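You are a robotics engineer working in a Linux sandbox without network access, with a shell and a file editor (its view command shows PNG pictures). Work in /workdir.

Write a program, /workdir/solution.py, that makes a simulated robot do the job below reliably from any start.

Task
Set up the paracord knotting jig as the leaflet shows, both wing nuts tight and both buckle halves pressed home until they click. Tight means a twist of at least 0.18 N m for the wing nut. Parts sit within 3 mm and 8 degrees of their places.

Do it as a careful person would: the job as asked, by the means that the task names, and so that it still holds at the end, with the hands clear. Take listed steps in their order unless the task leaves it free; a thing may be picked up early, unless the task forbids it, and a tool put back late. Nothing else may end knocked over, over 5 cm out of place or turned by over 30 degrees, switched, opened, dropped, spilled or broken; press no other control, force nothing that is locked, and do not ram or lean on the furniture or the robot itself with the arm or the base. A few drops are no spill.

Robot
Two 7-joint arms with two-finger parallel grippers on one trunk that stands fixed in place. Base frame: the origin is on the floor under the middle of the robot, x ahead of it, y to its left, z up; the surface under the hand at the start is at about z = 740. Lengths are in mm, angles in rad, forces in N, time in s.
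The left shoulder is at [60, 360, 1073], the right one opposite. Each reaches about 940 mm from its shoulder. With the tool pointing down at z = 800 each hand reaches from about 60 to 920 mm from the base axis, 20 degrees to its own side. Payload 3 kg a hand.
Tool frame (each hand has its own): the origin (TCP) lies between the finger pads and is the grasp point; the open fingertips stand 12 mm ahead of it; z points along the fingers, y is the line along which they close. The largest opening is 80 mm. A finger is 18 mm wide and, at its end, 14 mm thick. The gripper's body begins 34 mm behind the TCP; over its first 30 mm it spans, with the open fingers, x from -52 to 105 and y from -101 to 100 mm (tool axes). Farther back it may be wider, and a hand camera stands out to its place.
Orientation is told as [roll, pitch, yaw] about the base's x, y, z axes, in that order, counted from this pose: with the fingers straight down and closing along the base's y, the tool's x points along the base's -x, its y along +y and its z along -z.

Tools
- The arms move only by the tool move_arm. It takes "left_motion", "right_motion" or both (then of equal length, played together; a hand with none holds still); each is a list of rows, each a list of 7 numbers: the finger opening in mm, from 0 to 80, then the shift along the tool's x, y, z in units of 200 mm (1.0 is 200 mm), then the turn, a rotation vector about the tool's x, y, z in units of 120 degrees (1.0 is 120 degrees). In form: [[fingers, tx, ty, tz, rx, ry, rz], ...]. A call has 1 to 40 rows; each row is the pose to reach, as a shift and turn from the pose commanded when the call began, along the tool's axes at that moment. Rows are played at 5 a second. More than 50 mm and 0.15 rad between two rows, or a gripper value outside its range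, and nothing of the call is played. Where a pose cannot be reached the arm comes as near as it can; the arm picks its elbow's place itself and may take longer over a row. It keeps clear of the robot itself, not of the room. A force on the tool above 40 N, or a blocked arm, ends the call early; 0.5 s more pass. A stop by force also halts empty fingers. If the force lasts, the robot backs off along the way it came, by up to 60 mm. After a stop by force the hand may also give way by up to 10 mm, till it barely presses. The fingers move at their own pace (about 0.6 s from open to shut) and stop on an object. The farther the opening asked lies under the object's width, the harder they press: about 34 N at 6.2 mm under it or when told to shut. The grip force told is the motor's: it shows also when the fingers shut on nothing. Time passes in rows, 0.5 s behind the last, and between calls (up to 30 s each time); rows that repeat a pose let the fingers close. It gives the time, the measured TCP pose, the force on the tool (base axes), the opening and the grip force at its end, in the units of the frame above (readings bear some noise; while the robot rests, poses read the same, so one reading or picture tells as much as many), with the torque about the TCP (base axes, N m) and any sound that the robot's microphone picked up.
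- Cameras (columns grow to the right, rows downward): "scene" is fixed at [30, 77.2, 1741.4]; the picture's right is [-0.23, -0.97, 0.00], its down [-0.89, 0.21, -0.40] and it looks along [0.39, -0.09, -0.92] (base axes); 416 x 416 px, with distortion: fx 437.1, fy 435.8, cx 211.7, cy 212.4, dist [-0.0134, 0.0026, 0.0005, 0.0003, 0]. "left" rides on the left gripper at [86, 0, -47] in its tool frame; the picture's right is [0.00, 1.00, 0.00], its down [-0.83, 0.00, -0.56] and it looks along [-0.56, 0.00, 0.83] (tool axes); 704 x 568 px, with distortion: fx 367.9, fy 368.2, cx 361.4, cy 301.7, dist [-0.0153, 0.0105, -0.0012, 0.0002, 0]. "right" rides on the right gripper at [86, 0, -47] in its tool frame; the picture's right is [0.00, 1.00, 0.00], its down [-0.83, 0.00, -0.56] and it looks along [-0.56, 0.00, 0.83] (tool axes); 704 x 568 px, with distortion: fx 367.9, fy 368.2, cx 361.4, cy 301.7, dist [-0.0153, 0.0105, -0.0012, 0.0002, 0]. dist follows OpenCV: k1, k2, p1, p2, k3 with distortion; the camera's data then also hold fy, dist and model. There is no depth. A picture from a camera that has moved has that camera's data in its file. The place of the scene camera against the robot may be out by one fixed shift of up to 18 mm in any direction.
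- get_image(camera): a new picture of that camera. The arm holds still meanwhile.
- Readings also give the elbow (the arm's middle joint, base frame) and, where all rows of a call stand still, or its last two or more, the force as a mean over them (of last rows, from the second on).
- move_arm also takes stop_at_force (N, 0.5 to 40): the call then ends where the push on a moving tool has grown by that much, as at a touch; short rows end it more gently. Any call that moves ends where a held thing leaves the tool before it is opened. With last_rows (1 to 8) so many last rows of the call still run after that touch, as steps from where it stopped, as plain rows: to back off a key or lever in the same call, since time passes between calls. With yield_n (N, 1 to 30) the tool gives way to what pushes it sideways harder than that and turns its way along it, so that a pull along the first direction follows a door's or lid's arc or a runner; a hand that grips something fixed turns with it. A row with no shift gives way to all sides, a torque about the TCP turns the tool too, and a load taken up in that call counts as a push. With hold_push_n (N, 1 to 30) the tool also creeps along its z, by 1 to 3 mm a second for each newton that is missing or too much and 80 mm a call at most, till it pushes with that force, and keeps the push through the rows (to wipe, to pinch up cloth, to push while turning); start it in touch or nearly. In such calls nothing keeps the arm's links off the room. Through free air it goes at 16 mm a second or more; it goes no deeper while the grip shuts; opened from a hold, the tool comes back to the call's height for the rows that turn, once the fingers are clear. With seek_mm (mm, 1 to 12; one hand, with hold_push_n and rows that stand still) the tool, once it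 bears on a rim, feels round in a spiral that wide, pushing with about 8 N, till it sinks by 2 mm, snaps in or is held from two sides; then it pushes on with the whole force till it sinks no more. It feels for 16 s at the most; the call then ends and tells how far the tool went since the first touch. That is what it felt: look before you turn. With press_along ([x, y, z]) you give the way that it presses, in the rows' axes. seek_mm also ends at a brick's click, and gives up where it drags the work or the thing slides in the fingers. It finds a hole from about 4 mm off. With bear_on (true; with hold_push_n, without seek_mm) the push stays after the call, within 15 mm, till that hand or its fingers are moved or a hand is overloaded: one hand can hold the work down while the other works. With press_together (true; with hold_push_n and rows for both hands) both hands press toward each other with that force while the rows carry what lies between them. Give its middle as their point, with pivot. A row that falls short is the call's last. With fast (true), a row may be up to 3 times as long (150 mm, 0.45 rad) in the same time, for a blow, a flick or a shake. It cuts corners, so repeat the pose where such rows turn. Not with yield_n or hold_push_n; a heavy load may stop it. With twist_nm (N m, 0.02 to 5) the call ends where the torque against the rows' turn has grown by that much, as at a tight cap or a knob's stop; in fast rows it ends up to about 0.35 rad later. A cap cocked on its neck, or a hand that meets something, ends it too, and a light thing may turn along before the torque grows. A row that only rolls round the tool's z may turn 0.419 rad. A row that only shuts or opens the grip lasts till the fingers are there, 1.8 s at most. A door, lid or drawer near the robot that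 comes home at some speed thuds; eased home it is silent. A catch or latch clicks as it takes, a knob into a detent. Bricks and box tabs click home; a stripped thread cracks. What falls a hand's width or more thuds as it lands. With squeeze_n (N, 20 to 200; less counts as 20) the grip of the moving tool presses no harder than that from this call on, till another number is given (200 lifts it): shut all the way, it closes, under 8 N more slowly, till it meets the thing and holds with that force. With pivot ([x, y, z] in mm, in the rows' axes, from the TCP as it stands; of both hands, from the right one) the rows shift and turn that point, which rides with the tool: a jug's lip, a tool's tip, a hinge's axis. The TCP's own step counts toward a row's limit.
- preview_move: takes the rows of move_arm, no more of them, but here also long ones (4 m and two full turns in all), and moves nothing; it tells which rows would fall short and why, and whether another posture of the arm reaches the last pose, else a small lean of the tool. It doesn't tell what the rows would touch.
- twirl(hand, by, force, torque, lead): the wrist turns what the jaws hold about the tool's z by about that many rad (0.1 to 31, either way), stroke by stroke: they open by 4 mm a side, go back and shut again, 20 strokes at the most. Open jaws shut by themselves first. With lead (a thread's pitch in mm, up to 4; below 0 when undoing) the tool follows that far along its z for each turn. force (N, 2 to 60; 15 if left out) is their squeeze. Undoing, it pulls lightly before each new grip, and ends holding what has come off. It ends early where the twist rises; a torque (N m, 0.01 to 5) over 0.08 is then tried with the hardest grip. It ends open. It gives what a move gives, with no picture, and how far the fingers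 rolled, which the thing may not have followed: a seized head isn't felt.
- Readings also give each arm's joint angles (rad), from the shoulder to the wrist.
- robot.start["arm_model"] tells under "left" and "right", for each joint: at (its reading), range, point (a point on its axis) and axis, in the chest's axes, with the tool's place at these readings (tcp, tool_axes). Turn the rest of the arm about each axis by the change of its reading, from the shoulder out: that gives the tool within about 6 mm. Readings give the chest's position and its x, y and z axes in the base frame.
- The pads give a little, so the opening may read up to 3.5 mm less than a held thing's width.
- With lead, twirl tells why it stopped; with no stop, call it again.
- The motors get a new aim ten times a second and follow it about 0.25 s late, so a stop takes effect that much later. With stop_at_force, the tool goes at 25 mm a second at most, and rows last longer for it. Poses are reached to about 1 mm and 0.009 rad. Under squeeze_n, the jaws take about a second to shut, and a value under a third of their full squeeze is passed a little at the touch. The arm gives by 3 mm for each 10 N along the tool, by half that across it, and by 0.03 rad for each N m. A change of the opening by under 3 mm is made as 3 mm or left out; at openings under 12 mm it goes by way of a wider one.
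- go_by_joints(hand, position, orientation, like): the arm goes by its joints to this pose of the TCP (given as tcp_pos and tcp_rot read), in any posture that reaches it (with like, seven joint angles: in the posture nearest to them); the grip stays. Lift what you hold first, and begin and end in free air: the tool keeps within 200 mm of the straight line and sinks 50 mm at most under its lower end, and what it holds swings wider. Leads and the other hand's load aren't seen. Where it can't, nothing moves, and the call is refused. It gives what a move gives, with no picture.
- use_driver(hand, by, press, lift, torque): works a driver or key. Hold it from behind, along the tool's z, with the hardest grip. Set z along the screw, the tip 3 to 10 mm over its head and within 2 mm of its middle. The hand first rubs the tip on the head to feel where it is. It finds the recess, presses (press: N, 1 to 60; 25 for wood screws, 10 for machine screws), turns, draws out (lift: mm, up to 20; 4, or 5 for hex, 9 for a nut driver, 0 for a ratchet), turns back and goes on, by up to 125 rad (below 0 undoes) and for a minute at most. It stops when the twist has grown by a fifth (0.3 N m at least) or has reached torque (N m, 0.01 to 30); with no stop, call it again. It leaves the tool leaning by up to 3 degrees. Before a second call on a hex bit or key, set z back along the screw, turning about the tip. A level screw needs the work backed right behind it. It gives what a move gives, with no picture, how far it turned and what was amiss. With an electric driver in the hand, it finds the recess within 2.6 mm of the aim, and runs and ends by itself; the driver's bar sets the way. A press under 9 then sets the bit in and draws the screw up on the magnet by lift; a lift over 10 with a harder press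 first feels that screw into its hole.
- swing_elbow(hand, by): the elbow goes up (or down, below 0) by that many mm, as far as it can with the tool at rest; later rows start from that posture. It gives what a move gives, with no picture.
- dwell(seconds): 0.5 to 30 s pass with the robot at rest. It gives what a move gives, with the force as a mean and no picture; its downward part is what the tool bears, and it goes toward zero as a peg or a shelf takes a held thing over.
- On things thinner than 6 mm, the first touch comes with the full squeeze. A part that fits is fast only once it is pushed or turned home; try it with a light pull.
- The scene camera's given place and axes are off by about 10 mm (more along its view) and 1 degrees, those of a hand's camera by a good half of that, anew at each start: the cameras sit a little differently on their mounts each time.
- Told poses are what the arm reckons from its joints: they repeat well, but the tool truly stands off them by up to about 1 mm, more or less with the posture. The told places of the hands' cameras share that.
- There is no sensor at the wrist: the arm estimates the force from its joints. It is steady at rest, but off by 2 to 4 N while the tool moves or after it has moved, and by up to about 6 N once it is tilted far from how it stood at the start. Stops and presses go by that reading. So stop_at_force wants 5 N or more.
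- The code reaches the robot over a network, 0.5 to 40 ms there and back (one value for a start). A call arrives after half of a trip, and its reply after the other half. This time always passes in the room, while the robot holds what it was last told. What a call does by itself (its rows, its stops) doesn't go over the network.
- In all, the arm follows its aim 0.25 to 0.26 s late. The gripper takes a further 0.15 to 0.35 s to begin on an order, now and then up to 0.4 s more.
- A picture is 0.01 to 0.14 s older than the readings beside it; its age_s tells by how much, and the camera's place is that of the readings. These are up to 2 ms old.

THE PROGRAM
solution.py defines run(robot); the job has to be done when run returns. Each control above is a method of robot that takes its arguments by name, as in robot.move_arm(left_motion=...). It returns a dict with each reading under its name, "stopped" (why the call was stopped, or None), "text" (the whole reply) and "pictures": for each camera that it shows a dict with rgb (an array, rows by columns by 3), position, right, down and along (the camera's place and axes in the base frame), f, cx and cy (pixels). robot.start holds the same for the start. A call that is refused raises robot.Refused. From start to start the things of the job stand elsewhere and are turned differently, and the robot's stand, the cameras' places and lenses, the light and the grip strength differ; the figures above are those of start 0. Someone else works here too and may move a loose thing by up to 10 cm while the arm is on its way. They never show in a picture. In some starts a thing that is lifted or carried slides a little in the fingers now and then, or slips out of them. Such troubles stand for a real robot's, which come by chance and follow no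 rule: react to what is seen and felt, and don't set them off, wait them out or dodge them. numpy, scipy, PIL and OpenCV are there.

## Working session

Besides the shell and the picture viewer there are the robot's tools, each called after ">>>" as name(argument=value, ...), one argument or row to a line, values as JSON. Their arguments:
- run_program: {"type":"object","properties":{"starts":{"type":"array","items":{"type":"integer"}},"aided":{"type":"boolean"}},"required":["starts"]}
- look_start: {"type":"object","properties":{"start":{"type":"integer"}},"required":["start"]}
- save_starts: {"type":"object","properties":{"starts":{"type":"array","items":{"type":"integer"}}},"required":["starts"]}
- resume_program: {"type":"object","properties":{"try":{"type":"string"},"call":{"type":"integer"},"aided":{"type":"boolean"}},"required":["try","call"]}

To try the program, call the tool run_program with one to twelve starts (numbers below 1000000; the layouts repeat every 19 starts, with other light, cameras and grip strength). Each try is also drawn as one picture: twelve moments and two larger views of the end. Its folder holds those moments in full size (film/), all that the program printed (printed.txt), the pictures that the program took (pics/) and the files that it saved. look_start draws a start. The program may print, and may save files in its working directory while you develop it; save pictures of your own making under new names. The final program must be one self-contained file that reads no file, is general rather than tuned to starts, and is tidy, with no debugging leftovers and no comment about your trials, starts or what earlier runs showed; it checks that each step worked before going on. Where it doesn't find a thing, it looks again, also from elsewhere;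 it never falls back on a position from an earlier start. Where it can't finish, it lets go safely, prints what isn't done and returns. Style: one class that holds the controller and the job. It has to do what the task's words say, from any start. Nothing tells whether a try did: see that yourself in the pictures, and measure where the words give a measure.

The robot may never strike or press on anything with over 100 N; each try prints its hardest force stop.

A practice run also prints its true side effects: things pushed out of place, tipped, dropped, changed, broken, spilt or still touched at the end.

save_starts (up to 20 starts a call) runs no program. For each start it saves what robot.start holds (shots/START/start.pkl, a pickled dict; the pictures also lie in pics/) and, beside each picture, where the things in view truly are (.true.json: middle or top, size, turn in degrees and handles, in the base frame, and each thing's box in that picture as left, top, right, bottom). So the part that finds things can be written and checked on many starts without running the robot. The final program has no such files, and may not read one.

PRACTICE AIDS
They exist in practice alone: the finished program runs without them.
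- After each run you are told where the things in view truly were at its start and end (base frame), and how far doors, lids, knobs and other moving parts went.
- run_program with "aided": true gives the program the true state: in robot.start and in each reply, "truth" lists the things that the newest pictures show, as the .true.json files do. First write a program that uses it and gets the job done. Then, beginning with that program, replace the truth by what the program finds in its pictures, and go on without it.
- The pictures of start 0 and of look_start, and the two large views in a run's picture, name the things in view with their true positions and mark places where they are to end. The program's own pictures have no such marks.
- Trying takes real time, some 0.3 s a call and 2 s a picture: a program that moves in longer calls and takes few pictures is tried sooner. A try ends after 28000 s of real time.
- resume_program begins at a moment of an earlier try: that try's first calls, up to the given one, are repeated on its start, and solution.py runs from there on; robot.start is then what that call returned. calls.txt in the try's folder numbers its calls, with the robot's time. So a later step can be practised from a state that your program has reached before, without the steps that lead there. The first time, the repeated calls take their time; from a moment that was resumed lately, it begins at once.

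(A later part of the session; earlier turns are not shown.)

```bash
cd /workdir && sed -n 301,590p src/j_job.py
```

```text
        fit = fits[np.argmax(scores)]
        shift = (fit @ inverse(held.pose) - tool)[:3, 3]
        sight = unit(apply(fit, held.way.core.mean(0)) - view.camera[:3, 3])
        across = shift - (shift @ sight) * sight
        depth = (shift @ sight) - (norm(across) > 0.9) * sight[2] * across[2] / (1 - sight[2] ** 2)
        self.note("load", max(scores), inverse(tool) @ fit @ inverse(held.pose), depth)
        if max(scores) > 0.25:
            held.pose = inverse(tool) @ moved(fit, -sight * depth * (abs(depth) < 6))
        view.blockers.append((body, tool @ held.pose))

    def gauge_board(self, view):
        """Measure where the board is now; it is light, and slides."""
        known, fits = self.scene.board, []
        for span, angles, handicap in ((4, [0], 0.0), (40, np.arange(-12, 13) * 0.012, 0.05)):
            for _, T in sweep(view, BOARD, [known @ flat(0, 0, 0, angle) for angle in angles], span, blur=1.5)[:3]:
                seen = behind(view, view.blockers + [(part.kind.body, T @ part.pose) for part in self.fitted])
                fit = refine([seen], BOARD, T, T, [3, 3, 0, 0, 0, 0.01])
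                fits.append((support(seen, BOARD, fit)[0] - handicap, fit))
            score, fit = max(fits, key=lambda option: option[0])
            if score > 0.45:
                break
        self.note("board", score, inverse(known) @ fit)
        if score < 0.3:
            raise RuntimeError("the board is not where it was")
        self.scene.board = fit

    def gauge_base(self, view, step):
        """The pose of what the step's part goes on, as this view shows it."""
        self.gauge_board(view)
        base, board = self.base(step), self.scene.board
        view.blockers += [(part.kind.body, board @ part.pose) for part in other_than(self.fitted, base)]
        view.blockers += [(BOARD, board)] * (base is not None)
        body = base.kind.body if base else only(BOARD, norm(BOARD.points - step.place[:3, 3]) < 85)
        T = board @ base.pose if base else board
        fit = refine([view], body, T, T @ pose(step.place[:3, 3]), [1.0, 1.0, 0.3, 0, 0, 0.01 if base else 0.002])
        score = support(view, body, fit)[0]
        self.note("base", score, inverse(T @ step.place) @ fit @ step.place, view)
        return fit if score > 0.25 else T

    def shows(self, view, part):
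        """How well the view bears out that a fitted part is in its place; empty where too little of it is in sight."""
        board, kind = self.scene.board, part.kind
        others = [(other.kind.body, board @ other.pose) for other in other_than(self.fitted, part)]
        view = behind(view, view.blockers[:1] + others + [(BOARD, board)])
        fit = refine([view], kind.body, board @ part.pose, board @ part.pose, [1, 1, 0.5, 0.01, 0.01, 0.05 * (kind.period > 0)])
        score, share = support(view, kind.body, fit)
        self.note("shows", kind.name, score, share, inverse(board @ part.pose) @ fit, view)
        return [score] * int(share > 0.25)

    def part_at(self, step):
        return next((part for part in self.fitted if part.step is step), None)

    def base(self, step):
        return next((part for part in self.fitted if part.kind.name == step.base), None)

    def goal(self, step):
        """The part's place in the board's frame."""
        return self.base(step).pose @ step.place if self.base(step) else step.place

    # ------------------------------------------------------------ planning

    def hold(self, hand, grip, poses, obstacles, rooms=FINGER_ROOMS, limit=np.inf):
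        """The easiest way to come down on a part with this grip, at one of these poses of the part.

        Its cost is infinite where none is in reach and leaves room for the hand."""
        best, options, least = Record(cost=limit, hand=hand, grip=grip), [], 1.6 / max(self.failures, 1)
        for T in poses:
            tool = T @ grip.pose
            cost = max(strain(hand.side, tool), strain(hand.side, above(tool, HOVER))) + 3 * abs(grip.lean)
            for side, U in self.mishaps:
                likeness_ = np.exp(-norm((U - tool)[:2, 3]) / 40 - norm(turn_of(inverse(U) @ tool)) / 0.3)
                cost += 8 * likeness_ * (side == hand.side)
            options.append((cost, T, tool))
        for cost, T, tool in sorted(options, key=lambda option: option[0]):
            for opening in np.minimum(grip.width + np.array(rooms), 80):
                hand_body = hand_shape(round(opening))
                room = gaps(hand_body, tool, obstacles) if cost < best.cost else np.zeros(1)
                total = cost + 4 * np.exp(-room / 4).sum()
                if room.min() > least and total < best.cost and gaps(hand_body, above(tool, HOVER), obstacles).min() > 3 * least:
                    best.cost, best.pose, best.opening = total, T, opening
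        best.cost = best.cost if best.cost < limit else np.inf
        return best

    def screwing(self, hand, grip, T, obstacles):
        """The hand on a nut at this pose, turned to where a half turn of it can begin."""
        middle = attitude(hand.side, T @ grip.pose)[1]
        stroke = [self.hold(hand, grip, [T @ flat(0, 0, 0, angle - middle)], obstacles, [WING_ROOM])
                  for angle in np.linspace(np.pi / 2, -np.pi / 2, 9)]
        return changed(stroke[0], cost=max(option.cost for option in stroke))

    def fittings(self, step, part=None):
        """The ways to hold the step's part at its place, cheapest first."""
        kind, T = step.kind, self.scene.board @ self.goal(step)
        grips, obstacles = fitting_grips(kind, UPRIGHT_GRIPS[kind.name][1]), nearby(self.obstacles(part), T)
        if kind.name == "wing nut":
            options = [self.screwing(hand, grips[0], T, obstacles) for hand in self.hands]
        else:
            options = [self.hold(hand, grip, T @ turns(kind.period), obstacles, [9.0])
                       for hand in self.hands for grip in grips]
        options = [option for option in options if option.cost < np.inf]
        for option in options:
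            option.turn = inverse(T) @ option.pose
            option.cost += 3 * abs(option.grip.lean) + 1.5 * (option.grip.place != grips[0].place)
        return sorted(options, key=lambda option: option.cost)

    def cheapest(self, part, options, obstacles):
        """The best of these ways (cost so far, hand, grip, details) to take the part."""
        best, poses = Record(cost=np.inf), part.pose @ turns(part.way.period)
        obstacles = nearby(obstacles, part.pose) + [(part.kind.body, part.pose)]
        for cost, hand, grip, details in options:
            if cost < best.cost:
                plan = self.hold(hand, grip, poses @ grip.slant, obstacles, limit=best.cost - cost)
                if plan.cost < np.inf:
                    best = changed(plan, cost=cost + plan.cost, part=part, turn=inverse(part.pose) @ plan.pose,
                                   fitting=details.get("fitting"), tilt=details.get("tilt", 0.0))
        return best

    def plan_pick(self, part, fittings, obstacles):
        """The cheapest way to take the part so that it can be fitted: as it stands, handed over, or stood up first."""
        kind, way = part.kind, part.way
        if way.upright:
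            options = [(f.cost, f.hand, upright_grip(kind, f.grip.place, f.grip.lean, f.grip.flip, way.seat), {"fitting": f})
                       for f in fittings]
        elif kind.name == "wing nut":
            options = [(grip.cost + 14 * tilt ** 2, hand, grip, {"tilt": tilt})
                       for hand in self.hands for grip, tilt in tipping_grips(way)]
        else:
            clear = CROSSWISE_GRIPS[kind.name][0][1] + 27 * ("buckle" not in kind.name)
            options = [(f.cost + 0.5 * rank, self.other(f.hand), grip, {"fitting": f})
                       for f in fittings if f.grip.place[1] > clear and abs(f.grip.lean) < 0.2
                       for rank, grip in enumerate(giving_grips(kind))]
        return self.cheapest(part, options, obstacles)

    def plan_carry(self, part, obstacles):
        """The cheapest way to take the part just to put it down elsewhere."""
        best = lambda grips: self.cheapest(part, [(grip.cost, hand, grip, {}) for grip in grips for hand in self.hands], obstacles)
        plan = best(carrying_grips(part.kind, part.way))
        return plan if plan.cost < 16 else min(plan, best(rough_grips(part)), key=lambda option: option.cost)

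    def free_places(self, kind, way, obstacles):
        """Poses for a part on open ground of the mat or between the end blocks, the roomiest and nearest first."""
        scene = self.scene
        grid = make_grid(scene.board[:2, 3] - 450, scene.board[:2, 3] + 450, 5)
        shelf = inside(scene.board @ pose((-51, -12, 0)), (50, 37), grid.places) & (way.size[2] < 60)
        free = inside(scene.mat, scene.mat_half - 10, grid.places)
        free &= ~inside(scene.leaflet @ pose((200, 0, 0)), (210, 220), grid.places)
        for body, T in obstacles:
            if not any(body is other for other in SURROUNDINGS):
                free &= ~covers(body, T, grid.places, 0) | shelf & (body is BOARD)
        room = cv2.distanceTransform(free.astype(np.uint8), cv2.DIST_L2, 3) * grid.step
        places, options = grid.places[::4, ::4][free[::4, ::4]], []
        heights = scene.board[2, 3] - BOARD_HEIGHT * ~shelf[::4, ::4][free[::4, ::4]]
        for yaw in np.arange(12 if way.period else 1) * np.pi / 6:
            footprint = apply(flat(0, 0, 0, yaw) @ way.pose, kind.body.sparse[::3])[:, :2]
            clear = sample(room, (places[:, None] + footprint - grid.places[0, 0]) / grid.step)[..., 0].min(1)
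            options += [(norm(place - (430, 0)) / 200 + 3 * np.exp(-gap / 25), flat(*place, z, yaw) @ way.pose)
                        for place, z, gap in zip(places, heights, clear) if gap > 12]
        return [T for _, T in sorted(options, key=lambda option: option[0])]

    def next_cost(self, part, fittings, obstacles):
        """What it will cost to take the part again. A lying nut may have rolled onto a wing by then."""
        cost, way = self.plan_pick(part, fittings, obstacles).cost, part.kind.rests[-1]
        if way.rolled and not part.way.upright and cost < np.inf:
            rolled = changed(part, way=way, pose=part.pose @ inverse(part.way.pose) @ way.pose)
            cost += 0.3 * (min(self.plan_pick(rolled, fittings, obstacles).cost, 30) - cost)
        return cost

    def plan_put(self, plan, fittings, obstacles):
        """Where to set the part down so that it can be taken again for fitting."""
        kind, way, best = plan.part.kind, plan.part.way, Record(cost=np.inf)
        way = kind.standing if plan.tilt or way.upright else kind.lying if way.rolled else way
        spins, room = turns(2 * np.pi if way.period else 0), plan.opening - plan.grip.width
        places = self.free_places(kind, way, obstacles)[:3000]
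        for let_go in let_go_poses(plan, way):
            for count, T in enumerate(places):
                put = self.hold(plan.hand, plan.grip, T @ spins @ let_go, nearby(obstacles, T), [room], best.cost - 2)
                if put.cost < np.inf:
                    put.part = Record(kind=kind, way=way, pose=T)
                    put.cost += self.next_cost(put.part, fittings, obstacles) if fittings else 0
                    best = min(best, put, key=lambda option: option.cost)
                if best.cost < 8 + count / 40:
                    break
            if best.cost < np.inf:
                return best
        raise RuntimeError(f"there is no place to put the {kind.name} down")

    def plan_removal(self, part):
        """Carry a part that is in the way to open ground."""
        plan = self.plan_carry(part, self.obstacles(part))
        if plan.cost == np.inf:
            raise RuntimeError(f"the {part.kind.name} is in the way and cannot be reached")
        return changed(plan, put=self.plan_put(plan, [], self.obstacles()))

    def plan_clearing(self, parts):
        """Carry off a loose part that keeps the hand from one of these."""
        for part, other in product(parts, other_than(self.loose, *parts)):
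            near = norm((other.pose - part.pose)[:2, 3]) < 170 and not other.way.seat
            if near and self.plan_carry(part, self.obstacles(part, other)).cost < np.inf:
                with suppress(RuntimeError):
                    return self.plan_removal(other)
        raise RuntimeError(f"the {parts[0].kind.name} cannot be reached")

    def plan_fetch(self, step):
        """What to pick up next for this step, and where to put it down if it cannot be fitted from that grip."""
        parts = [part for part in self.loose if part.kind is step.kind]
        if not parts:
            raise RuntimeError(f"the {step.kind.name} was not found")
        on_board = [part for part in parts if covers(BOARD, self.scene.board, apply(part.pose, part.way.core), 0).any()]
        fittings, parts = self.fittings(step, *on_board[:1]), on_board[:1] or parts
        for part in [] if fittings else self.loose:  # a loose part may keep the hand from the place
            if not fittings and self.fittings(step, part):
                if part.kind is not step.kind:
                    return self.plan_removal(part)
                fittings, parts = self.fittings(step, part), [part]
        if not fittings:
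            raise RuntimeError(f"the place of the {step.kind.name} cannot be reached")
        plan = min((self.plan_pick(part, fittings, self.obstacles(part)) for part in parts), key=lambda p: p.cost)
        detour = fittings[0].cost + (12 if step.kind.name == "wing nut" else 6)
        if plan.cost > detour + 2:
            carry = min((self.plan_carry(part, self.obstacles(part)) for part in parts), key=lambda p: p.cost)
            plan = carry if carry.cost + detour < plan.cost else plan
        if plan.cost == np.inf:
            return self.plan_clearing(parts)
        if plan.fitting is None:
            plan.put = self.plan_put(plan, fittings, self.obstacles(plan.part))
        return plan

    # ------------------------------------------------------------ handling

    def pick(self, plan):
        """Take the part, after a last look at it. Tells False if it is not where it was."""
        hand, part, grip = plan.hand, plan.part, plan.grip
        self.park(self.other(hand))
        hand.opening = min(hand.opening, plan.opening)
        self.travel(hand, above(part.pose @ plan.turn @ grip.pose, HOVER))
        if not self.confirm(self.look(hand, plan.opening), part):
            return False
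        target = part.pose @ plan.turn @ grip.pose
        self.settle(hand, above(target, 30))
        if self.play(hand, self.rows(hand, [target], 25), stop_at_force=9):
            self.note("touch", self.tool(hand)[2, 3] - target[2, 3])
            if self.tool(hand)[2, 3] > target[2, 3] + 3:
                raise self.mishap(hand, target, f"the fingers met something on the way to the {part.kind.name}")
            self.rise(hand, 1.5)
        self.loose = other_than(self.loose, part)
        self.take(hand, part, part.pose @ plan.turn, grip)
        self.move(hand, above(target, 22), speed=40)
        self.move(hand, above(target, HOVER - 10), speed=100)
        if not self.holds(hand) and self.pinches(hand):
            self.lower(hand, target)
        self.check_load(hand)
        return True

    def take(self, hand, part, T, grip):
        """Shut the fingers on the part at this pose."""
        slip = (inverse(self.tool(hand)) @ T @ grip.pose)[:3, 3] * (1, 0, 1)
        width = np.clip(self.grip(hand, grip.narrowest - 9), grip.narrowest, grip.width + 1.5)
        hand.held = Record(kind=part.kind, way=part.way, pose=moved(inverse(grip.pose), slip), width=width, grip=grip)
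        if not self.holds(hand):
            self.note("width", self.read(hand, "gripper_width"), hand.held.width, self.tool(hand)[:3, 3])
            raise self.mishap(hand, hand.aim, f"the {hand.name} hand missed the {part.kind.name}")

    def put_down(self, put):
        hand = put.hand
        target = put.pose @ inverse(hand.held.pose)
        self.travel(hand, moved(target, Z * 45))
        self.check_load(hand)
        self.settle(hand, moved(target, Z * (SLIDE + 5)))
        ends = apply(put.part.way.pose @ inverse(put.part.pose) @ target, box(both(9), both(put.opening / 2 + 14), [12.4]))
        self.lower(hand, moved(target, Z * max(0.5, 1 - ends[:, 2].min())))
        self.release(hand, put.opening)
        self.loose.append(put.part)
        self.rise(hand, 60)

    def hand_over(self, taker, grip):
        """Pass a part that was taken lying to the other hand, which takes it by its head."""
        giver = self.other(taker)
        part = giver.held
        self.travel(giver, tool_pose((max(self.scene.board[0, 3] - 130, 410), 0, 940), taker.side * np.pi / 2, 0.87))
        self.check_load(giver)
        self.gauge_load(giver, self.look(giver))
        T = min((self.tool(giver) @ part.pose @ turn for turn in turns(np.pi)),
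                key=lambda T: strain(taker.side, T @ grip.pose))
        taker.opening = grip.width + 12
        self.travel(taker, T @ grip.pose @ pose(-Z * 70))
        self.settle(taker, T @ grip.pose @ pose(-Z * 25))
        self.move(taker, T @ grip.pose, speed=25, stop_at_force=9)
        self.take(taker, Record(kind=part.kind, way=part.kind.standing), T, grip)
        self.release(giver, part.width + 14)
        self.move(giver, giver.aim @ pose(-Z * 80), speed=100)
```

```bash
cd /workdir && sed -n 591,860p src/j_job.py
```

```text
        self.park(giver)
        self.check_load(taker)

    def check_load(self, hand):
        if not self.holds(hand):
            self.note("width", self.read(hand, "gripper_width"), hand.held.width, self.tool(hand)[:3, 3])
            raise RuntimeError(f"the {hand.held.kind.name} does not sit in the {hand.name} hand")

    def release(self, hand, opening):
        self.grip(hand, opening)
        hand.held = None

    def lower(self, hand, target, speed=15):
        """Let the tool down to the target, or until it meets something."""
        return self.play(hand, self.rows(hand, [target], speed), stop_at_force=7)

    def press(self, hand, force, rows, **options):
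        """Press straight down with this force."""
        down = hand.aim[:3, :3].T @ -Z
        self.play(hand, [hand.aim] * rows, hold_push_n=force, press_along=down.tolist(), **options)

    def line_up(self, hand, step, turn):
        """Bring the held part right over its place. Gives the tool's pose for the part in place."""
        target = self.scene.board @ self.goal(step) @ turn @ inverse(hand.held.pose)
        self.travel(hand, moved(target, Z * (step.entry + SLIDE + 5)))
        self.check_load(hand)
        view = self.look(hand)
        self.gauge_load(hand, view)
        target = self.gauge_base(view, step) @ step.place @ turn @ inverse(hand.held.pose)
        if gaps(hand_shape(round(hand.held.width)), target, self.obstacles()).min() < -1 or strain(hand.side, target) == np.inf:
            raise RuntimeError(f"the {step.kind.name} sits too badly in the fingers")
        return target

    def enter(self, hand, step, target):
        """Let the part gently into the mouth of its place, and on down. One that would tip on a rim is tried further aside."""
        for aside in PROBES[:None if step.kind.name == "rod block" else 1]:
            aim = moved(target, self.scene.board[:3, :2] @ aside)
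            self.settle(hand, moved(aim, Z * (step.entry + 3)), 0.5)
            stopped = self.lower(hand, moved(aim, Z * max(step.entry - 5, -3)), 7)
            self.note("mouth", stopped, self.tool(hand)[2, 3] - target[2, 3])
            if not stopped:
                return self.lower(hand, moved(aim, -Z * 3))

    def insert(self, hand, step, turn):
        """Put the held part in its place."""
        for _ in range(3):
            target = self.line_up(hand, step, turn)
            self.enter(hand, step, target)
            short = self.tool(hand)[2, 3] - target[2, 3]
            self.note("lower", short, (inverse(target) @ self.tool(hand))[:3, 3])
            for rows, options in ((9, {}), (3, {"seek_mm": 2.5}), (3, {"seek_mm": 3.5})):
                if short > step.rest:
                    self.press(hand, 9, rows, **options)
                    short = self.tool(hand)[2, 3] - target[2, 3]
                    self.note("feel", short, (inverse(target) @ self.tool(hand))[:3, 3])
            self.check_load(hand)
            if short <= step.rest:
                return target
            self.rise(hand, max(step.entry + 15 - short, 5), speed=40)
        raise RuntimeError(f"the {step.kind.name} does not go into its place")

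    def twist(self, hand, start, angle, **options):
        """Turn the nut on to this angle from the start of the stroke. Tells whether it got tight."""
        end = start @ pose(Z * angle / (2 * np.pi) * PITCH, Z * angle)
        while self.play(hand, self.rows(hand, [end], 50), twist_nm=TIGHT, **options):
            firm = self.play(hand, [hand.aim @ pose(turn=Z * 0.03 * i) for i in range(1, 16)], twist_nm=TIGHT)
            self.note("twist", firm, attitude(hand.side, self.tool(hand))[1])
            if firm or attitude(hand.side, hand.aim)[1] < attitude(hand.side, end)[1]:
                return firm
        return False

    def take_nut(self, hand, start):
        """Shut the fingers on the hub of a nut on its stud; they turn its wings into line. Tells whether they hold it."""
        width = UPRIGHT_GRIPS["wing nut"][0]
        for angle in (0, np.pi / 2):
            self.move(hand, start @ pose(turn=Z * angle), rest=1)
            self.settle(hand, hand.aim)
            if abs(self.grip(hand, width - 9) - width) < 3.5:
                return True
            self.grip(hand, width + WING_ROOM)
        return False

    def screw_down(self, nut, fitting):
        """Run the nut down its stud by half turns till it is tight."""
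        hand, step = fitting.hand, nut.step
        for stroke in range(24):
            if stroke % 4 == 0:
                start = self.gauge_base(self.look(hand, fitting.opening), step) @ step.place @ fitting.turn @ fitting.grip.pose
            if not self.take_nut(hand, start):
                break
            tight = self.twist(hand, start, np.pi, **{"hold_push_n": 4} if stroke == 12 or self.failures and not stroke else {})
            self.grip(hand, fitting.opening)
            if tight:
                nut.pose = step.place @ flat(0, 0, 0, yaw_of(inverse(self.scene.board) @ hand.aim @ inverse(fitting.grip.pose)))
                self.note("strokes", stroke)
                return
        self.fitted = other_than(self.fitted, nut)
        raise RuntimeError("the wing nut does not get tight")

    def click_home(self, hand, target):
        """Press a buckle half onto its mate till it clicks, and take the load off again."""
        for force in (18, 30):
            if not self.clicked:
                self.press(hand, force, 6)
                self.note("press", force, self.clicked, self.tool(hand)[2, 3] - target[2, 3], self.read(hand, "contact_force"))
        self.press(hand, 2, 6)
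        self.note("unload", self.tool(hand)[2, 3] - target[2, 3], self.read(hand, "contact_force"))
        if not self.clicked:
            raise RuntimeError(f"the {hand.held.kind.name} does not click")

    # ------------------------------------------------------------ the job

    def fetch(self, step):
        """Get a part for this step into a hand, upright. Gives the way to fit it."""
        for _ in range(8):
            plan = self.plan_fetch(step)
            self.note("plan", plan)
            if not self.pick(plan):
                continue
            if plan.fitting is None:
                self.put_down(plan.put)
                continue
            if not plan.part.way.upright:
                self.hand_over(plan.fitting.hand, plan.fitting.grip)
            return plan.fitting
        raise RuntimeError(f"no {step.kind.name} could be taken")

    def put_in(self, step):
        """Fetch a part and put it in its place; a nut gets its first half turn. Gives the way it was held."""
        fitting = self.fetch(step)
        hand, self.clicked = fitting.hand, False
        target = self.insert(hand, step, fitting.turn)
        if "buckle" in step.kind.name:
            self.click_home(hand, target)
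        hand.held = None
        self.fitted.append(Record(kind=step.kind, pose=self.goal(step) @ fitting.turn, step=step, done=False))
        if step.kind.name == "wing nut":
            self.twist(hand, hand.aim, np.pi, hold_push_n=4)
        self.grip(hand, fitting.opening)
        return fitting

    def go_back_to(self, part):
        """Bring an open hand to a part that is in its place. Gives the way to hold it."""
        fitting = self.fittings(part.step, part)[0]
        self.park(self.other(fitting.hand))
        fitting.hand.opening = fitting.opening
        self.travel(fitting.hand, moved(fitting.pose @ fitting.grip.pose, Z * 45))
        self.gauge_board(self.look(fitting.hand))
        self.settle(fitting.hand, self.scene.board @ self.goal(part.step) @ fitting.turn @ fitting.grip.pose)
        return fitting

    def do_step(self, step):
        """Do one step of the leaflet, or what is left of it, and look whether the part sits in its place."""
        fitting = self.go_back_to(self.part_at(step)) if self.part_at(step) else self.put_in(step)
        hand, part = fitting.hand, self.part_at(step)
        if step.kind.name == "wing nut":
            self.screw_down(part, fitting)
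        part.done = True
        self.rise(hand, 55)
        self.check_places([self.look(hand)], [part])

    def doubtful(self, views, parts, least):
        """The fitted parts that these views should show in their places, but do not."""
        scores = [[] for _ in parts]
        for view in views:
            self.gauge_board(view)
            for part, found in zip(parts, scores):
                found += self.shows(view, part)
        return [part for part, found in zip(parts, scores) if max(found, default=1) < least]

    def check_places(self, views, parts):
        """Strike off a part that shows in its place neither in these views nor in two closer ones."""
        for part in self.doubtful(views, [part for part in parts if part.kind.name not in FELT_HOME], 0.4):
            place = apply(self.scene.board @ part.pose, part.kind.standing.core.mean(0))
            hand = self.hands[int(place[1] < 0)]
            self.park(self.other(hand))
            if self.doubtful([self.look_at(hand, place, 200, 0, lean) for lean in (0, -0.4)], [part], 0.3):
                self.fitted = other_than(self.fitted, part)
                self.lose(part.kind, self.scene.board @ part.pose)
                raise RuntimeError(f"the {part.kind.name} is not in its place")

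    def inspect(self):
        """Look at the whole jig from both ends."""
        views = []
        for hand in self.hands:
            self.park(self.other(hand))
            views += [self.look_at(hand, self.scene.board[:3, 3] + (0, hand.side * aside, 30), 230, 0, lean)
                      for aside, lean in ((150, 0), (60, -0.4))]
        self.check_places(views, self.fitted)

    def draw_back(self, hand, target):
        """Move gently toward the target, as far as that goes."""
        with suppress(RuntimeError):
            self.play(hand, self.rows(hand, [target], 40), stop_at_force=12)

    def free_hands(self):
        """Draw both hands back from what they touch, and set down what they hold."""
        for hand in sorted(self.hands, key=self.holds):
            hand.aim, width = self.tool(hand), self.read(hand, "gripper_width")
            if hand.held:
                self.lose(hand.held.kind, hand.aim @ hand.held.pose)
            if self.holds(hand) or self.pinches(hand) and hand.aim[2, 3] > TABLE + 60 and not self.other(hand).held:
                hand.held.width = width
                self.draw_back(hand, moved(hand.aim, Z * 50))
            else:
                self.release(hand, max(width + 4, hand.held.width + 6) if hand.held else hand.opening)
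                if hand.aim[2, 3] < TABLE + 250:
                    self.draw_back(hand, hand.aim @ pose(-Z * 50))
        for hand in sorted(self.hands, key=self.holds):
            if self.holds(hand):
                part, grip = changed(hand.held, pose=hand.aim @ hand.held.pose), hand.held.grip
                plan = Record(hand=hand, part=part, grip=grip, opening=grip.width + 10, tilt=0.0)
                self.put_down(self.plan_put(plan, [], self.obstacles()))
            hand.held = None
            self.park(hand)

    def recover(self):
        """Empty the hands and look for all the loose parts again, each time from other places."""
        self.free_hands()
        views = []
        for hand in self.hands:
            self.park(self.other(hand))
            views += self.survey_side(hand)
            self.gauge_board(views[-1])
        self.take_stock(views)

    def withdraw(self):
        """Leave the hands empty and clear. Where that fails, a load is set down right under the hand."""
        try:
            self.free_hands()
        except (RuntimeError, self.robot.Refused):
            for hand in self.hands:
                with suppress(RuntimeError, self.robot.Refused):
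                    if self.pinches(hand):
                        self.lower(hand, moved(hand.aim, Z * (TABLE + 13 - hand.aim[2, 3])))
                        self.release(hand, hand.held.width + 10)
                    self.rise(hand, max(900 - hand.aim[2, 3], 0), speed=40)

    def open_steps(self):
        return [step for step in STEPS if not (self.part_at(step) and self.part_at(step).done)]

    def run(self):
        inspected = False
        for _ in range(5 * len(STEPS)):
            try:
                if self.scene.mat is None:
                    self.get_bearings()
                elif self.failures:
                    self.recover()
                if self.open_steps():
                    self.do_step(self.open_steps()[0])
                else:
                    self.inspect()
                    inspected = True
                self.failures = 0
            except (RuntimeError, self.robot.Refused) as trouble:
                print(f"Trouble: {trouble}")
                self.failures += 1
            if inspected or self.failures == 8:
                break
        if self.scene.leaflet is not None:
            self.withdraw()
        for name in dict.fromkeys(step.kind.name for step in self.open_steps()):
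            print(f"Not done: {name}")
        print("The jig is set up." if inspected else "The job is not finished.")


def run(robot):
    JigSetter(robot).run()
```

```bash
cd /workdir && cat dev/build.py dev/x6.py dev/harness.py | head -150; python dev/build.py dev/x6.py && wc solution.py
```

```text
"""build.py <experiment file|final> [checkpoint.pkl] [key=value ...]"""
import sys,glob,base64,re
src=''.join(open(f).read() for f in sorted(glob.glob('/workdir/src/[a-z]_*.py')))
if sys.argv[1]=='final':
    src=''.join(l for l in src.splitlines(True) if not l.strip().startswith('self.note(')).rstrip()+'\n'
else:
    cfg={}
    for a in sys.argv[2:]:
        if a.endswith('.pkl'): cfg['resume']=base64.b64encode(open(a,'rb').read()).decode()
        else: k,v=a.split('=',1); cfg[k]=eval(v)
    src+=f'\nCFG={cfg!r}\n'+open('/workdir/dev/harness.py').read()+open(sys.argv[1]).read()
compile(src,'solution.py','exec'); open('/workdir/solution.py','w').write(src); print(len(src.splitlines()),'lines')


def experiment(j):
    j.failures = CFG.get('recover', j.failures)
    j.run()

# ================================================================ dev harness
import pickle, io, base64, time, traceback
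np.set_printoptions(precision=2, suppress=True, linewidth=200)
_IDS = {id(k): ('k', n) for n, k in KINDS.items()}
_IDS.update({id(w): ('w', n, i) for n, k in KINDS.items() for i, w in enumerate(k.rests)})
_IDS.update({id(s): ('s', i) for i, s in enumerate(STEPS)})
class _P(pickle.Pickler):
    def persistent_id(s, o): return _IDS.get(id(o))
class _U(pickle.Unpickler):
    def persistent_load(s, p): return KINDS[p[1]] if p[0] == 'k' else STEPS[p[1]] if p[0] == 's' else KINDS[p[1]].rests[p[2]]
class Proxy:
    def __init__(s, r, n=0): s.r, s.n, s.start, s.Refused, s.truth, s.t, s.stops = r, n, r.start, r.Refused, None, 0, ''; s.J=[]
    def __getattr__(s, name):
        def f(**kw):
            s.n += 1; out = getattr(s.r, name)(**kw); s.t = out.get('time_s', s.t)
            txt = out.get('text', '')
            extra = [l for l in txt.split('\n') if l and 'joints allow' not in l and not l.startswith(('time_s', 'left_', 'right_', 'chest')) and name != 'get_image' and l != s.stops and not l.startswith('hardest press')]
            s.stops = next((l for l in txt.split('\n') if l.startswith('stops so far')), s.stops)
            if extra and 'FORCE' not in ''.join(extra).replace('the force on the tool changed by as much as was asked','FORCE'): print(f'   [{s.n} {name}]', ' / '.join(extra).replace('the force on the tool changed by as much as was asked','FORCE').split('; the commanded')[0][:260])
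            if name!='get_image' and 'left_tcp_pos' in out: s.J.append((s.n,[[out[f'{h}_{k}'] for k in ('tcp_pos','tcp_rot','joint angles','contact_force')] for h in ('left','right')]))
            if out.get('truth') is not None: s.truth = out['truth']
            return out
        return f
KNOWN = ('text', 'stopped', 'time_s', 'pictures', 'truth')
class Dev(JigSetter):
    def __init__(s, robot):
        s.notes = []
        if CFG.get('resume'):
            n, st = _U(io.BytesIO(base64.b64decode(CFG['resume']))).load(); s.failures = 0; s.__dict__.update(st); s.robot = Proxy(robot, n); vars(s.scene).setdefault('last_seen', []); [setattr(h, 'home', tool_pose(PARKING * (1, h.side, 1))) for h in s.hands]
        else: super().__init__(Proxy(robot))
    def checkpoint(s):
        b = io.BytesIO(); _P(b).dump((s.robot.n, {k: v for k, v in s.__dict__.items() if k not in ('robot', 'notes', 'last_shows', 'do_step')}))
        open(f'ck{s.robot.n}.pkl', 'wb').write(b.getvalue()); s.save()
    def save(s):
        with open('notes.pkl', 'wb') as f: _P(f).dump(s.notes+[('joints',0,s.robot.J)])
    def look(s, hand, opening=None):
        v = super().look(hand, opening); v.call = s.robot.n; v.hand = hand.name
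        s.notes.append(('view', v.call, hand.name, v.tool, v.told, v.camera, v.opening, s.robot.truth)); return v
    def say(s, *a): print(f'{s.robot.n:4d} {s.robot.t:6.1f}', *a, flush=True)
    def note(s, tag, *a):
        if tag in ('load', 'base', 'check', 'board'):
            if tag == 'load' or a[0] < 0.5 or norm(a[1][:3, 3]) > (2.5 if tag == 'board' else 0.7): s.say(tag, round(a[0], 2), a[1][:3, 3], np.degrees(turn_of(a[1])).round(1), *[round(x, 1) for x in a[2:] if isinstance(x, float)])
        elif tag == 'shows':
            s.notes.append(('shows', a[4].call, *a[:4])); s.last_shows = a
        elif tag == 'confirm':
            if a[0] < 0.5 or norm(a[1]) > 3 or not a[2]: s.say(tag, round(a[0], 2), a[1], a[2])
        elif tag == 'plan':
            p = a[0]
            if p.cost < np.inf: s.say('plan', p.part.kind.name, p.part.pose[:3, 3].round(), p.hand.name, 'cost %.2f lean %.2f' % (p.cost, p.grip.lean), 'yaw %.2f' % attitude(p.hand.side, p.part.pose @ p.turn @ p.grip.pose)[0][2])
            else: s.say('no plan')
        else: s.say(tag, *[np.round(x, 2) if isinstance(x, (float, np.ndarray, np.floating)) else x for x in a])
    def gauge_base(s, view, step):
        T = super().gauge_base(view, step); hand = s.hands[view.hand == 'right']
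        s.notes.append(('fit', view.call, [(hand.held.kind.name, view.tool @ hand.held.pose)] if hand.held else [])); s.notes[-1][2].append((step.base, T)); return T
    def do_step(s, step):
        s.checkpoint(); s.say('==', [t is step for t in STEPS].index(True), step.kind.name); s.last_shows = None; super().do_step(step)
        a = s.last_shows; s.last_shows = None
        if a: s.say('shows', round(a[1], 2), round(a[2], 2), a[3][:3, 3].round(1), np.degrees(turn_of(a[3])).round(1))
    def take_stock(j, views):
        super().take_stock(views); j.say('stock', j.scene.board[:2, 3].round(), len(j.scene.racks), ' '.join(f'{p.kind.name[:3]}{getattr(p,"score",0)*100:.0f}' for p in j.loose), 'MISSING', [k.name for k in KINDS.values() if j.missing(k)])
    def check_places(s, views, parts):
        s.notes.append(('fitted', views[-1].call, [v.call for v in views], s.scene.board, [(p.step, p.pose) for p in s.fitted])); super().check_places(views, parts)
    def recover(s):
        s.checkpoint(); super().recover()
    def state(s, hand, tag=''):
        s.say(tag, hand.name, s.tool(hand)[:3, 3], 'F', s.read(hand, 'contact_force'), 'T', s.read(hand, 'wrist_torque'), 'w', s.read(hand, 'gripper_width'), s.read(hand, 'gripper_force'))
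def run(robot):
    job = Dev(robot)
    import contextlib, sys
    with open('log.txt', 'w') as f, contextlib.redirect_stdout(f):
        try: experiment(job)
        except Exception: print('CRASH', traceback.format_exc()[-700:])
    job.save()
    L = open('log.txt').read().splitlines()
    print('\n'.join(L if CFG.get('verbose') else [l[:130] for l in L if l.startswith(('Trouble', 'CRASH', 'Not done')) or 'leant' in l][:9] + [f'{job.robot.n} calls {job.robot.t} s, fitted {len(job.fitted)}']))
1993 lines
  1993  13485 108518 solution.py
```

>>> run_program(
  starts=[70,75,71,69],
)

```text
start 70: the program ran to its end; ended at 1923 s after 937 calls; force stops 0; side effects: none; picture: runs/041_start70/film.png
truly, at the start (base frame, mm): jig board middle [510.0, -25.0, 772.0], turned -90.0 degrees; red end block middle [333.0, 110.0, 763.0], turned -111.0 degrees; nylon collar middle [636.0, 296.0, 744.0], turned 112.0 degrees; blue end block middle [310.0, -176.0, 764.0], turned -104.0 degrees; nylon collar middle [399.0, 39.0, 744.0], turned 154.0 degrees; rod block middle [313.0, 4.0, 758.0], turned -104.0 degrees; knotting rod middle [510.0, 299.0, 792.0], turned -90.0 degrees; cord peg middle [315.0, 184.0, 760.0], turned -1.0 degrees; knotting rod middle [510.0, 251.0, 792.0], turned -90.0 degrees; cord peg middle [269.0, 257.0, 760.0], turned 83.0 degrees; knotting rod middle [460.0, 299.0, 792.0], turned -90.0 degrees; cord peg middle [407.0, 89.0, 760.0], turned -38.0 degrees; knotting rod middle [460.0, 251.0, 792.0], turned -90.0 degrees; cord peg middle [672.0, 222.0, 760.0], turned -77.0 degrees; core ball middle [269.0, -326.0, 754.0], turned 108.0 degrees; rod spacer middle [386.0, -191.0, 745.0], turned -3.0 degrees
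truly, at the end (base frame, mm): jig board middle [504.0, -35.0, 772.0], turned -90.0 degrees; red end block middle [483.0, 113.0, 783.0], turned -90.0 degrees; nylon collar middle [484.0, 140.0, 790.0], turned 99.0 degrees; blue end block middle [481.0, -79.0, 784.0], turned 91.0 degrees; nylon collar middle [481.0, -107.0, 790.0], turned 79.0 degrees; rod block middle [503.0, -185.0, 764.0], turned 179.0 degrees; knotting rod middle [488.0, -170.0, 809.0], turned -180.0 degrees; cord peg middle [542.0, -40.0, 766.0], turned -32.0 degrees; knotting rod middle [488.0, -199.0, 809.0], turned -60.0 degrees; cord peg middle [543.0, 70.0, 766.0], turned 53.0 degrees; knotting rod middle [518.0, -171.0, 809.0], turned 134.0 degrees; cord peg middle [542.0, 15.0, 766.0], turned -38.0 degrees; knotting rod middle [518.0, -200.0, 809.0], turned -47.0 degrees; cord peg middle [543.0, 125.0, 766.0], turned 12.0 degrees; core ball middle [503.0, -185.0, 795.0], turned 77.0 degrees; rod spacer middle [504.0, -185.0, 849.0], turned 0.0 degrees
Trouble: the collar is not in its place
Trouble: the right hand missed the wing nut
Trouble: the right hand did not get there: stopped in row 3 (right hand): the held thing left the tool; the commanded pose is now 
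Trouble: the right hand missed the wing nut
937 calls 1922.6 s, fitted 20

start 75: the program ran to its end; ended at 1733 s after 869 calls; force stops 0; side effects: none; picture: runs/041_start75/film.png
truly, at the start (base frame, mm): jig board middle [510.0, 25.0, 772.0], turned -90.0 degrees; red end block middle [378.0, 197.0, 763.0], turned 15.0 degrees; nylon collar middle [353.0, 137.0, 744.0], turned -21.0 degrees; blue end block middle [314.0, -108.0, 764.0], turned -76.0 degrees; rod block middle [394.0, 65.0, 758.0], turned -174.0 degrees; knotting rod middle [510.0, 349.0, 792.0], turned -90.0 degrees; cord peg middle [368.0, 407.0, 760.0], turned -157.0 degrees; knotting rod middle [510.0, 301.0, 792.0], turned -90.0 degrees; cord peg middle [285.0, 143.0, 760.0], turned 1.0 degrees; knotting rod middle [460.0, 349.0, 792.0], turned -90.0 degrees; cord peg middle [301.0, 392.0, 760.0], turned 27.0 degrees; knotting rod middle [460.0, 301.0, 792.0], turned -90.0 degrees; cord peg middle [571.0, 289.0, 747.0], turned 88.0 degrees; rod spacer middle [304.0, 60.0, 745.0], turned -165.0 degrees; lacing fid middle [510.0, -253.0, 784.0], turned -90.0 degrees; pronged buckle middle [391.0, -30.0, 745.0], turned -49.0 degrees
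truly, at the end (base frame, mm): jig board middle [511.0, 22.0, 772.0], turned -90.0 degrees; red end block middle [490.0, 169.0, 783.0], turned -90.0 degrees; nylon collar middle [490.0, 197.0, 790.0], turned -21.0 degrees; blue end block middle [490.0, -22.0, 784.0], turned 90.0 degrees; nylon collar middle [489.0, -50.0, 790.0], turned 124.0 degrees; rod block middle [511.0, -128.0, 764.0], turned -90.0 degrees; knotting rod middle [525.0, -142.0, 809.0], turned 179.0 degrees; cord peg middle [550.0, 73.0, 766.0], turned -67.0 degrees; knotting rod middle [525.0, -113.0, 809.0], turned -59.0 degrees; cord peg middle [549.0, 17.0, 766.0], turned -29.0 degrees; knotting rod middle [497.0, -142.0, 809.0], turned 150.0 degrees; cord peg middle [550.0, 128.0, 766.0], turned 27.0 degrees; knotting rod middle [496.0, -113.0, 809.0], turned -45.0 degrees; cord peg middle [549.0, 182.0, 766.0], turned -56.0 degrees; core ball middle [511.0, -128.0, 795.0], turned -50.0 degrees; rod spacer middle [511.0, -127.0, 849.0], turned 90.0 degrees
Trouble: the left arm is at the end of its reach
Trouble: the left arm is at the end of its reach
Trouble: the left arm is at the end of its reach
Trouble: the right arm is at the end of its reach
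869 calls 1733.4 s, fitted 20

start 71: the program ran to its end; ended at 1377 s after 702 calls; force stops 0; side effects: none; picture: runs/041_start71/film.png
truly, at the start (base frame, mm): jig board middle [547.0, -5.0, 772.0], turned 88.0 degrees; red end block middle [373.0, 202.0, 763.0], turned -96.0 degrees; nylon collar middle [433.0, 199.0, 744.0], turned 7.0 degrees; blue end block middle [346.0, -100.0, 764.0], turned -91.0 degrees; nylon collar middle [632.0, -241.0, 744.0], turned -73.0 degrees; rod block middle [421.0, 75.0, 758.0], turned -102.0 degrees; knotting rod middle [560.0, 349.0, 792.0], turned -90.0 degrees; cord peg middle [553.0, 232.0, 760.0], turned -176.0 degrees; knotting rod middle [560.0, 301.0, 792.0], turned -90.0 degrees; cord peg middle [741.0, 274.0, 760.0], turned 128.0 degrees; knotting rod middle [510.0, 349.0, 792.0], turned -90.0 degrees; cord peg middle [412.0, 406.0, 760.0], turned -150.0 degrees; knotting rod middle [510.0, 301.0, 792.0], turned -90.0 degrees; cord peg middle [693.0, 290.0, 760.0], turned -5.0 degrees; core ball middle [451.0, -86.0, 754.0], turned 159.0 degrees; rod spacer middle [380.0, -11.0, 745.0], turned -78.0 degrees
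truly, at the end (base frame, mm): jig board middle [546.0, -7.0, 772.0], turned 89.0 degrees; red end block middle [565.0, -154.0, 783.0], turned 89.0 degrees; nylon collar middle [569.0, 66.0, 790.0], turned 81.0 degrees; blue end block middle [568.0, 38.0, 784.0], turned -91.0 degrees; nylon collar middle [564.0, -182.0, 790.0], turned -44.0 degrees; rod block middle [549.0, 143.0, 764.0], turned -91.0 degrees; knotting rod middle [535.0, 158.0, 809.0], turned 179.0 degrees; cord peg middle [506.0, -111.0, 766.0], turned -87.0 degrees; knotting rod middle [535.0, 129.0, 809.0], turned -46.0 degrees; cord peg middle [505.0, -167.0, 766.0], turned -173.0 degrees; knotting rod middle [564.0, 157.0, 809.0], turned -46.0 degrees; cord peg middle [507.0, -57.0, 766.0], turned -151.0 degrees; knotting rod middle [564.0, 128.0, 809.0], turned -46.0 degrees; cord peg middle [508.0, -1.0, 766.0], turned 38.0 degrees; core ball middle [549.0, 143.0, 795.0], turned 114.0 degrees; rod spacer middle [550.0, 143.0, 849.0], turned -1.0 degrees
702 calls 1376.9 s, fitted 20

start 69: the program ran to its end; ended at 1400 s after 718 calls; force stops 0; side effects: none; picture: runs/041_start69/film.png
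truly, at the start (base frame, mm): jig board middle [610.0, -75.0, 772.0], turned -90.0 degrees; red end block middle [465.0, 112.0, 763.0], turned 103.0 degrees; nylon collar middle [693.0, 199.0, 744.0], turned -153.0 degrees; blue end block middle [424.0, -171.0, 764.0], turned -103.0 degrees; nylon collar middle [398.0, -281.0, 744.0], turned 111.0 degrees; rod block middle [490.0, -16.0, 758.0], turned 170.0 degrees; knotting rod middle [622.0, 273.0, 792.0], turned -93.0 degrees; cord peg middle [389.0, 39.0, 760.0], turned -99.0 degrees; knotting rod middle [619.0, 225.0, 792.0], turned -93.0 degrees; cord peg middle [460.0, 336.0, 760.0], turned 158.0 degrees; knotting rod middle [572.0, 276.0, 792.0], turned -93.0 degrees; cord peg middle [522.0, 278.0, 765.0], turned -127.0 degrees; knotting rod middle [569.0, 228.0, 792.0], turned -93.0 degrees; cord peg middle [405.0, 184.0, 760.0], turned 60.0 degrees; core ball middle [498.0, -288.0, 754.0], turned -177.0 degrees; rod spacer middle [401.0, -56.0, 745.0], turned 121.0 degrees
truly, at the end (base frame, mm): jig board middle [610.0, -77.0, 772.0], turned -89.0 degrees; red end block middle [586.0, 69.0, 783.0], turned -89.0 degrees; nylon collar middle [589.0, -151.0, 790.0], turned 27.0 degrees; blue end block middle [589.0, -123.0, 784.0], turned 91.0 degrees; nylon collar middle [585.0, 97.0, 790.0], turned 127.0 degrees; rod block middle [612.0, -227.0, 764.0], turned -90.0 degrees; knotting rod middle [597.0, -213.0, 809.0], turned -108.0 degrees; cord peg middle [648.0, -82.0, 766.0], turned -112.0 degrees; knotting rod middle [626.0, -241.0, 809.0], turned -62.0 degrees; cord peg middle [645.0, 83.0, 766.0], turned -111.0 degrees; knotting rod middle [597.0, -241.0, 809.0], turned -93.0 degrees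; cord peg middle [646.0, -27.0, 766.0], turned -126.0 degrees; knotting rod middle [626.0, -212.0, 809.0], turned -138.0 degrees; cord peg middle [646.0, 29.0, 766.0], turned 61.0 degrees; core ball middle [612.0, -227.0, 795.0], turned -177.0 degrees; rod spacer middle [612.0, -227.0, 849.0], turned 90.0 degrees
718 calls 1399.6 s, fitted 20
```

```bash
cd /workdir; cat dev/tr.sh; dev/tr.sh 041_start70 8 3 | cut -c1-220; echo ------; dev/tr.sh 041_start75 6 3 | cut -c1-220
```

```text
#!/bin/bash
# tr.sh run [before] [after]
for r in runs/$1*; do grep -q ^Trouble $r/log.txt && echo "## $r"; grep -v "torque grew\|twist False\| shows \|heard: thud" $r/log.txt | grep -B${2:-2} -A${3:-0} "^Trouble" | sed 's/stopped in row/row/; s/; the commanded.*//; s/the force on the tool changed by as much as was asked/FORCE/; s/  */ /g; s/\[ /[/g; s/the .* hand did not get there: //' | grep -v "^--" | cut -c1-130; done
## runs/041_start70
 133 282.4 mouth True 15.06
 133 282.4 lower 15.06 [6.18 -0.26 -13.74]
 134 284.7 feel 14.96 [5.88 -0.12 -13.76]
 [135 move_arm] the left tool went since the first touch: [-6.3, 1.6, -12.6] / row 3 (left hand): it sank and bears again, or is h
 135 295.6 feel 2.36 [5.96 -3.43 -0.07]
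 139 298.6 board 0.48 [0.62 2.17 0. ] [0. 0. 0.6]
 145 305.6 board 0.7 [2.58 -1.88 0. ] [0. 0. -0.7]
 145 305.6 board 0.83 [5.12 0.31 0. ] [0. 0. 0.]
Trouble: the collar is not in its place
 176 347.6 place collar 0.12 [0.63 3.49 2. ]
 176 347.6 place collar 0.12 [4.68 4.49 6. ]
 176 347.6 stock [506. -31.] 2 rod76 spa74 bal63 col72 ora70 pur67 peg60 peg58 peg58 peg51 fid85 rod60 rod60 rod51 rod49 win64 win
 214 438.8 mouth False 13.7
 215 440.9 lower 0.1 [-0.06 -0.06 -0.1 ]
 219 444.1 == 4 wing nut
 219 444.1 plan wing nut [382. -62. 748.] right cost 3.45 lean 0.00 yaw 0.05
 232 475.0 plan wing nut [407. 19. 748.] right cost 6.75 lean 0.18 yaw -0.00
 235 482.0 confirm 0.54 [2.53 1.62] False
 235 482.0 plan wing nut [409. 21. 748.] right cost 10.39 lean 0.18 yaw -0.04
 241 492.7 width 25.7 34.5 [392.7 21. 755. ]
Trouble: the right hand missed the wing nut
 272 537.9 place wing nut 0.19 [-3.88 -0.67 2. ]
 272 537.9 place wing nut 0.21 [-3.12 2.3 0. ]
 272 537.9 stock [507. -31.] 2 rod75 spa75 bal64 ora70 pur67 peg59 peg58 peg57 peg51 fid84 rod60 rod57 rod52 rod50 win64 win59 MIS
 361 780.7 twist True 0.64
 362 781.9 strokes 11
 365 783.9 == 5 wing nut
 365 783.9 plan wing nut [408. 180. 749.] right cost 6.29 lean -0.52 yaw 2.97
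 381 819.9 plan wing nut [335. 108. 748.] right cost 7.04 lean 0.18 yaw 1.57
 384 823.8 confirm 0.56 [-2.93 1.19] False
 384 823.8 plan wing nut [332. 109. 748.] right cost 10.84 lean 0.18 yaw 1.61
 [391 move_arm] row 3 (right hand): the held thing left the tool
Trouble: row 3 (right hand): the held thing left the tool
 422 881.4 place wing nut 0.21 [-3.19 3.01 0. ]
 422 881.4 stock [505. -33.] 2 rod78 spa74 bal69 ora71 pur67 peg61 peg57 peg56 peg50 fid84 rod60 rod57 rod48 rod46 win58 MISSING [
 422 881.4 == 5 wing nut
 422 881.4 plan wing nut [333. 106. 749.] right cost 12.35 lean 0.18 yaw 1.34
 427 920.3 touch 2.41
 429 922.2 width 26.0 35.4 [326.9 86.7 760. ]
Trouble: the right hand missed the wing nut
 460 968.1 place wing nut 0.21 [-3.27 2.86 0. ]
 460 968.1 stock [505. -33.] 2 rod72 spa72 bal75 ora68 pur65 peg60 peg54 peg53 peg53 fid80 rod59 rod58 rod55 rod50 win53 MISSING [
 460 968.1 == 5 wing nut
------
## runs/041_start75
 128 242.1 mouth False 12.84
 129 244.0 lower -0.46 [0.14 0.12 0.46]
 133 247.2 == 4 wing nut
 133 247.2 plan wing nut [619. 318. 747.] left cost 4.09 lean 0.50 yaw -1.99
 136 255.3 confirm 0.32 [-2.91 -2.03] True
 [142 move_arm] left hand out of reach, approached as far as the arm can: row 17 (row 17: joint 6, 7 at its end (1 is at the shoul
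Trouble: the left arm is at the end of its reach
 [144 move_arm] left hand out of reach, approached as far as the arm can: row 3 (row 3: joint 6, 7 at its end (1 is at the shoulde
 [145 move_arm] left hand out of reach, approached as far as the arm can: row 16 (row 16: joint 5, 6 at its end (1 is at the shoul
Trouble: the left arm is at the end of its reach
 [147 move_arm] left hand out of reach, approached as far as the arm can: row 3 (row 3: joint 5, 6 at its end (1 is at the shoulde
 [148 move_arm] left hand out of reach, approached as far as the arm can: row 12 (row 12: joint 5, 6 at its end (1 is at the shoul
Trouble: the left arm is at the end of its reach
 [150 move_arm] left hand out of reach, approached as far as the arm can: row 2 (row 2: joint 5, 6 at its end (1 is at the shoulde
 [158 move_arm] left hand out of reach, approached as far as the arm can: row 10 (row 10: joint 5 at its end (1 is at the shoulder
 187 335.8 place wing nut 0.24 [-2.38 2.38 0. ]
 187 335.8 place wing nut 0.23 [-2.52 3.38 0. ]
 187 335.8 stock [509. 25.] 2 rod73 spa70 bal69 ora65 pur67 peg60 peg53 peg53 peg47 fid84 rod54 rod53 rod50 rod48 win58 win50 MISS
 187 335.8 == 4 wing nut
 187 335.8 plan wing nut [405. -98. 749.] right cost 6.03 lean 0.50 yaw -0.69
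 [198 move_arm] right hand out of reach, approached as far as the arm can: row 24 (row 24: the arm would meet the other arm; short
Trouble: the right arm is at the end of its reach
 [200 move_arm] right hand out of reach, approached as far as the arm can: row 3 (row 3: the arm would meet the other arm; short b
 234 452.6 place wing nut 0.18 [-2.18 -2.45 0. ]
 234 452.6 place wing nut 0.21 [-1.19 3.8 4. ]
```

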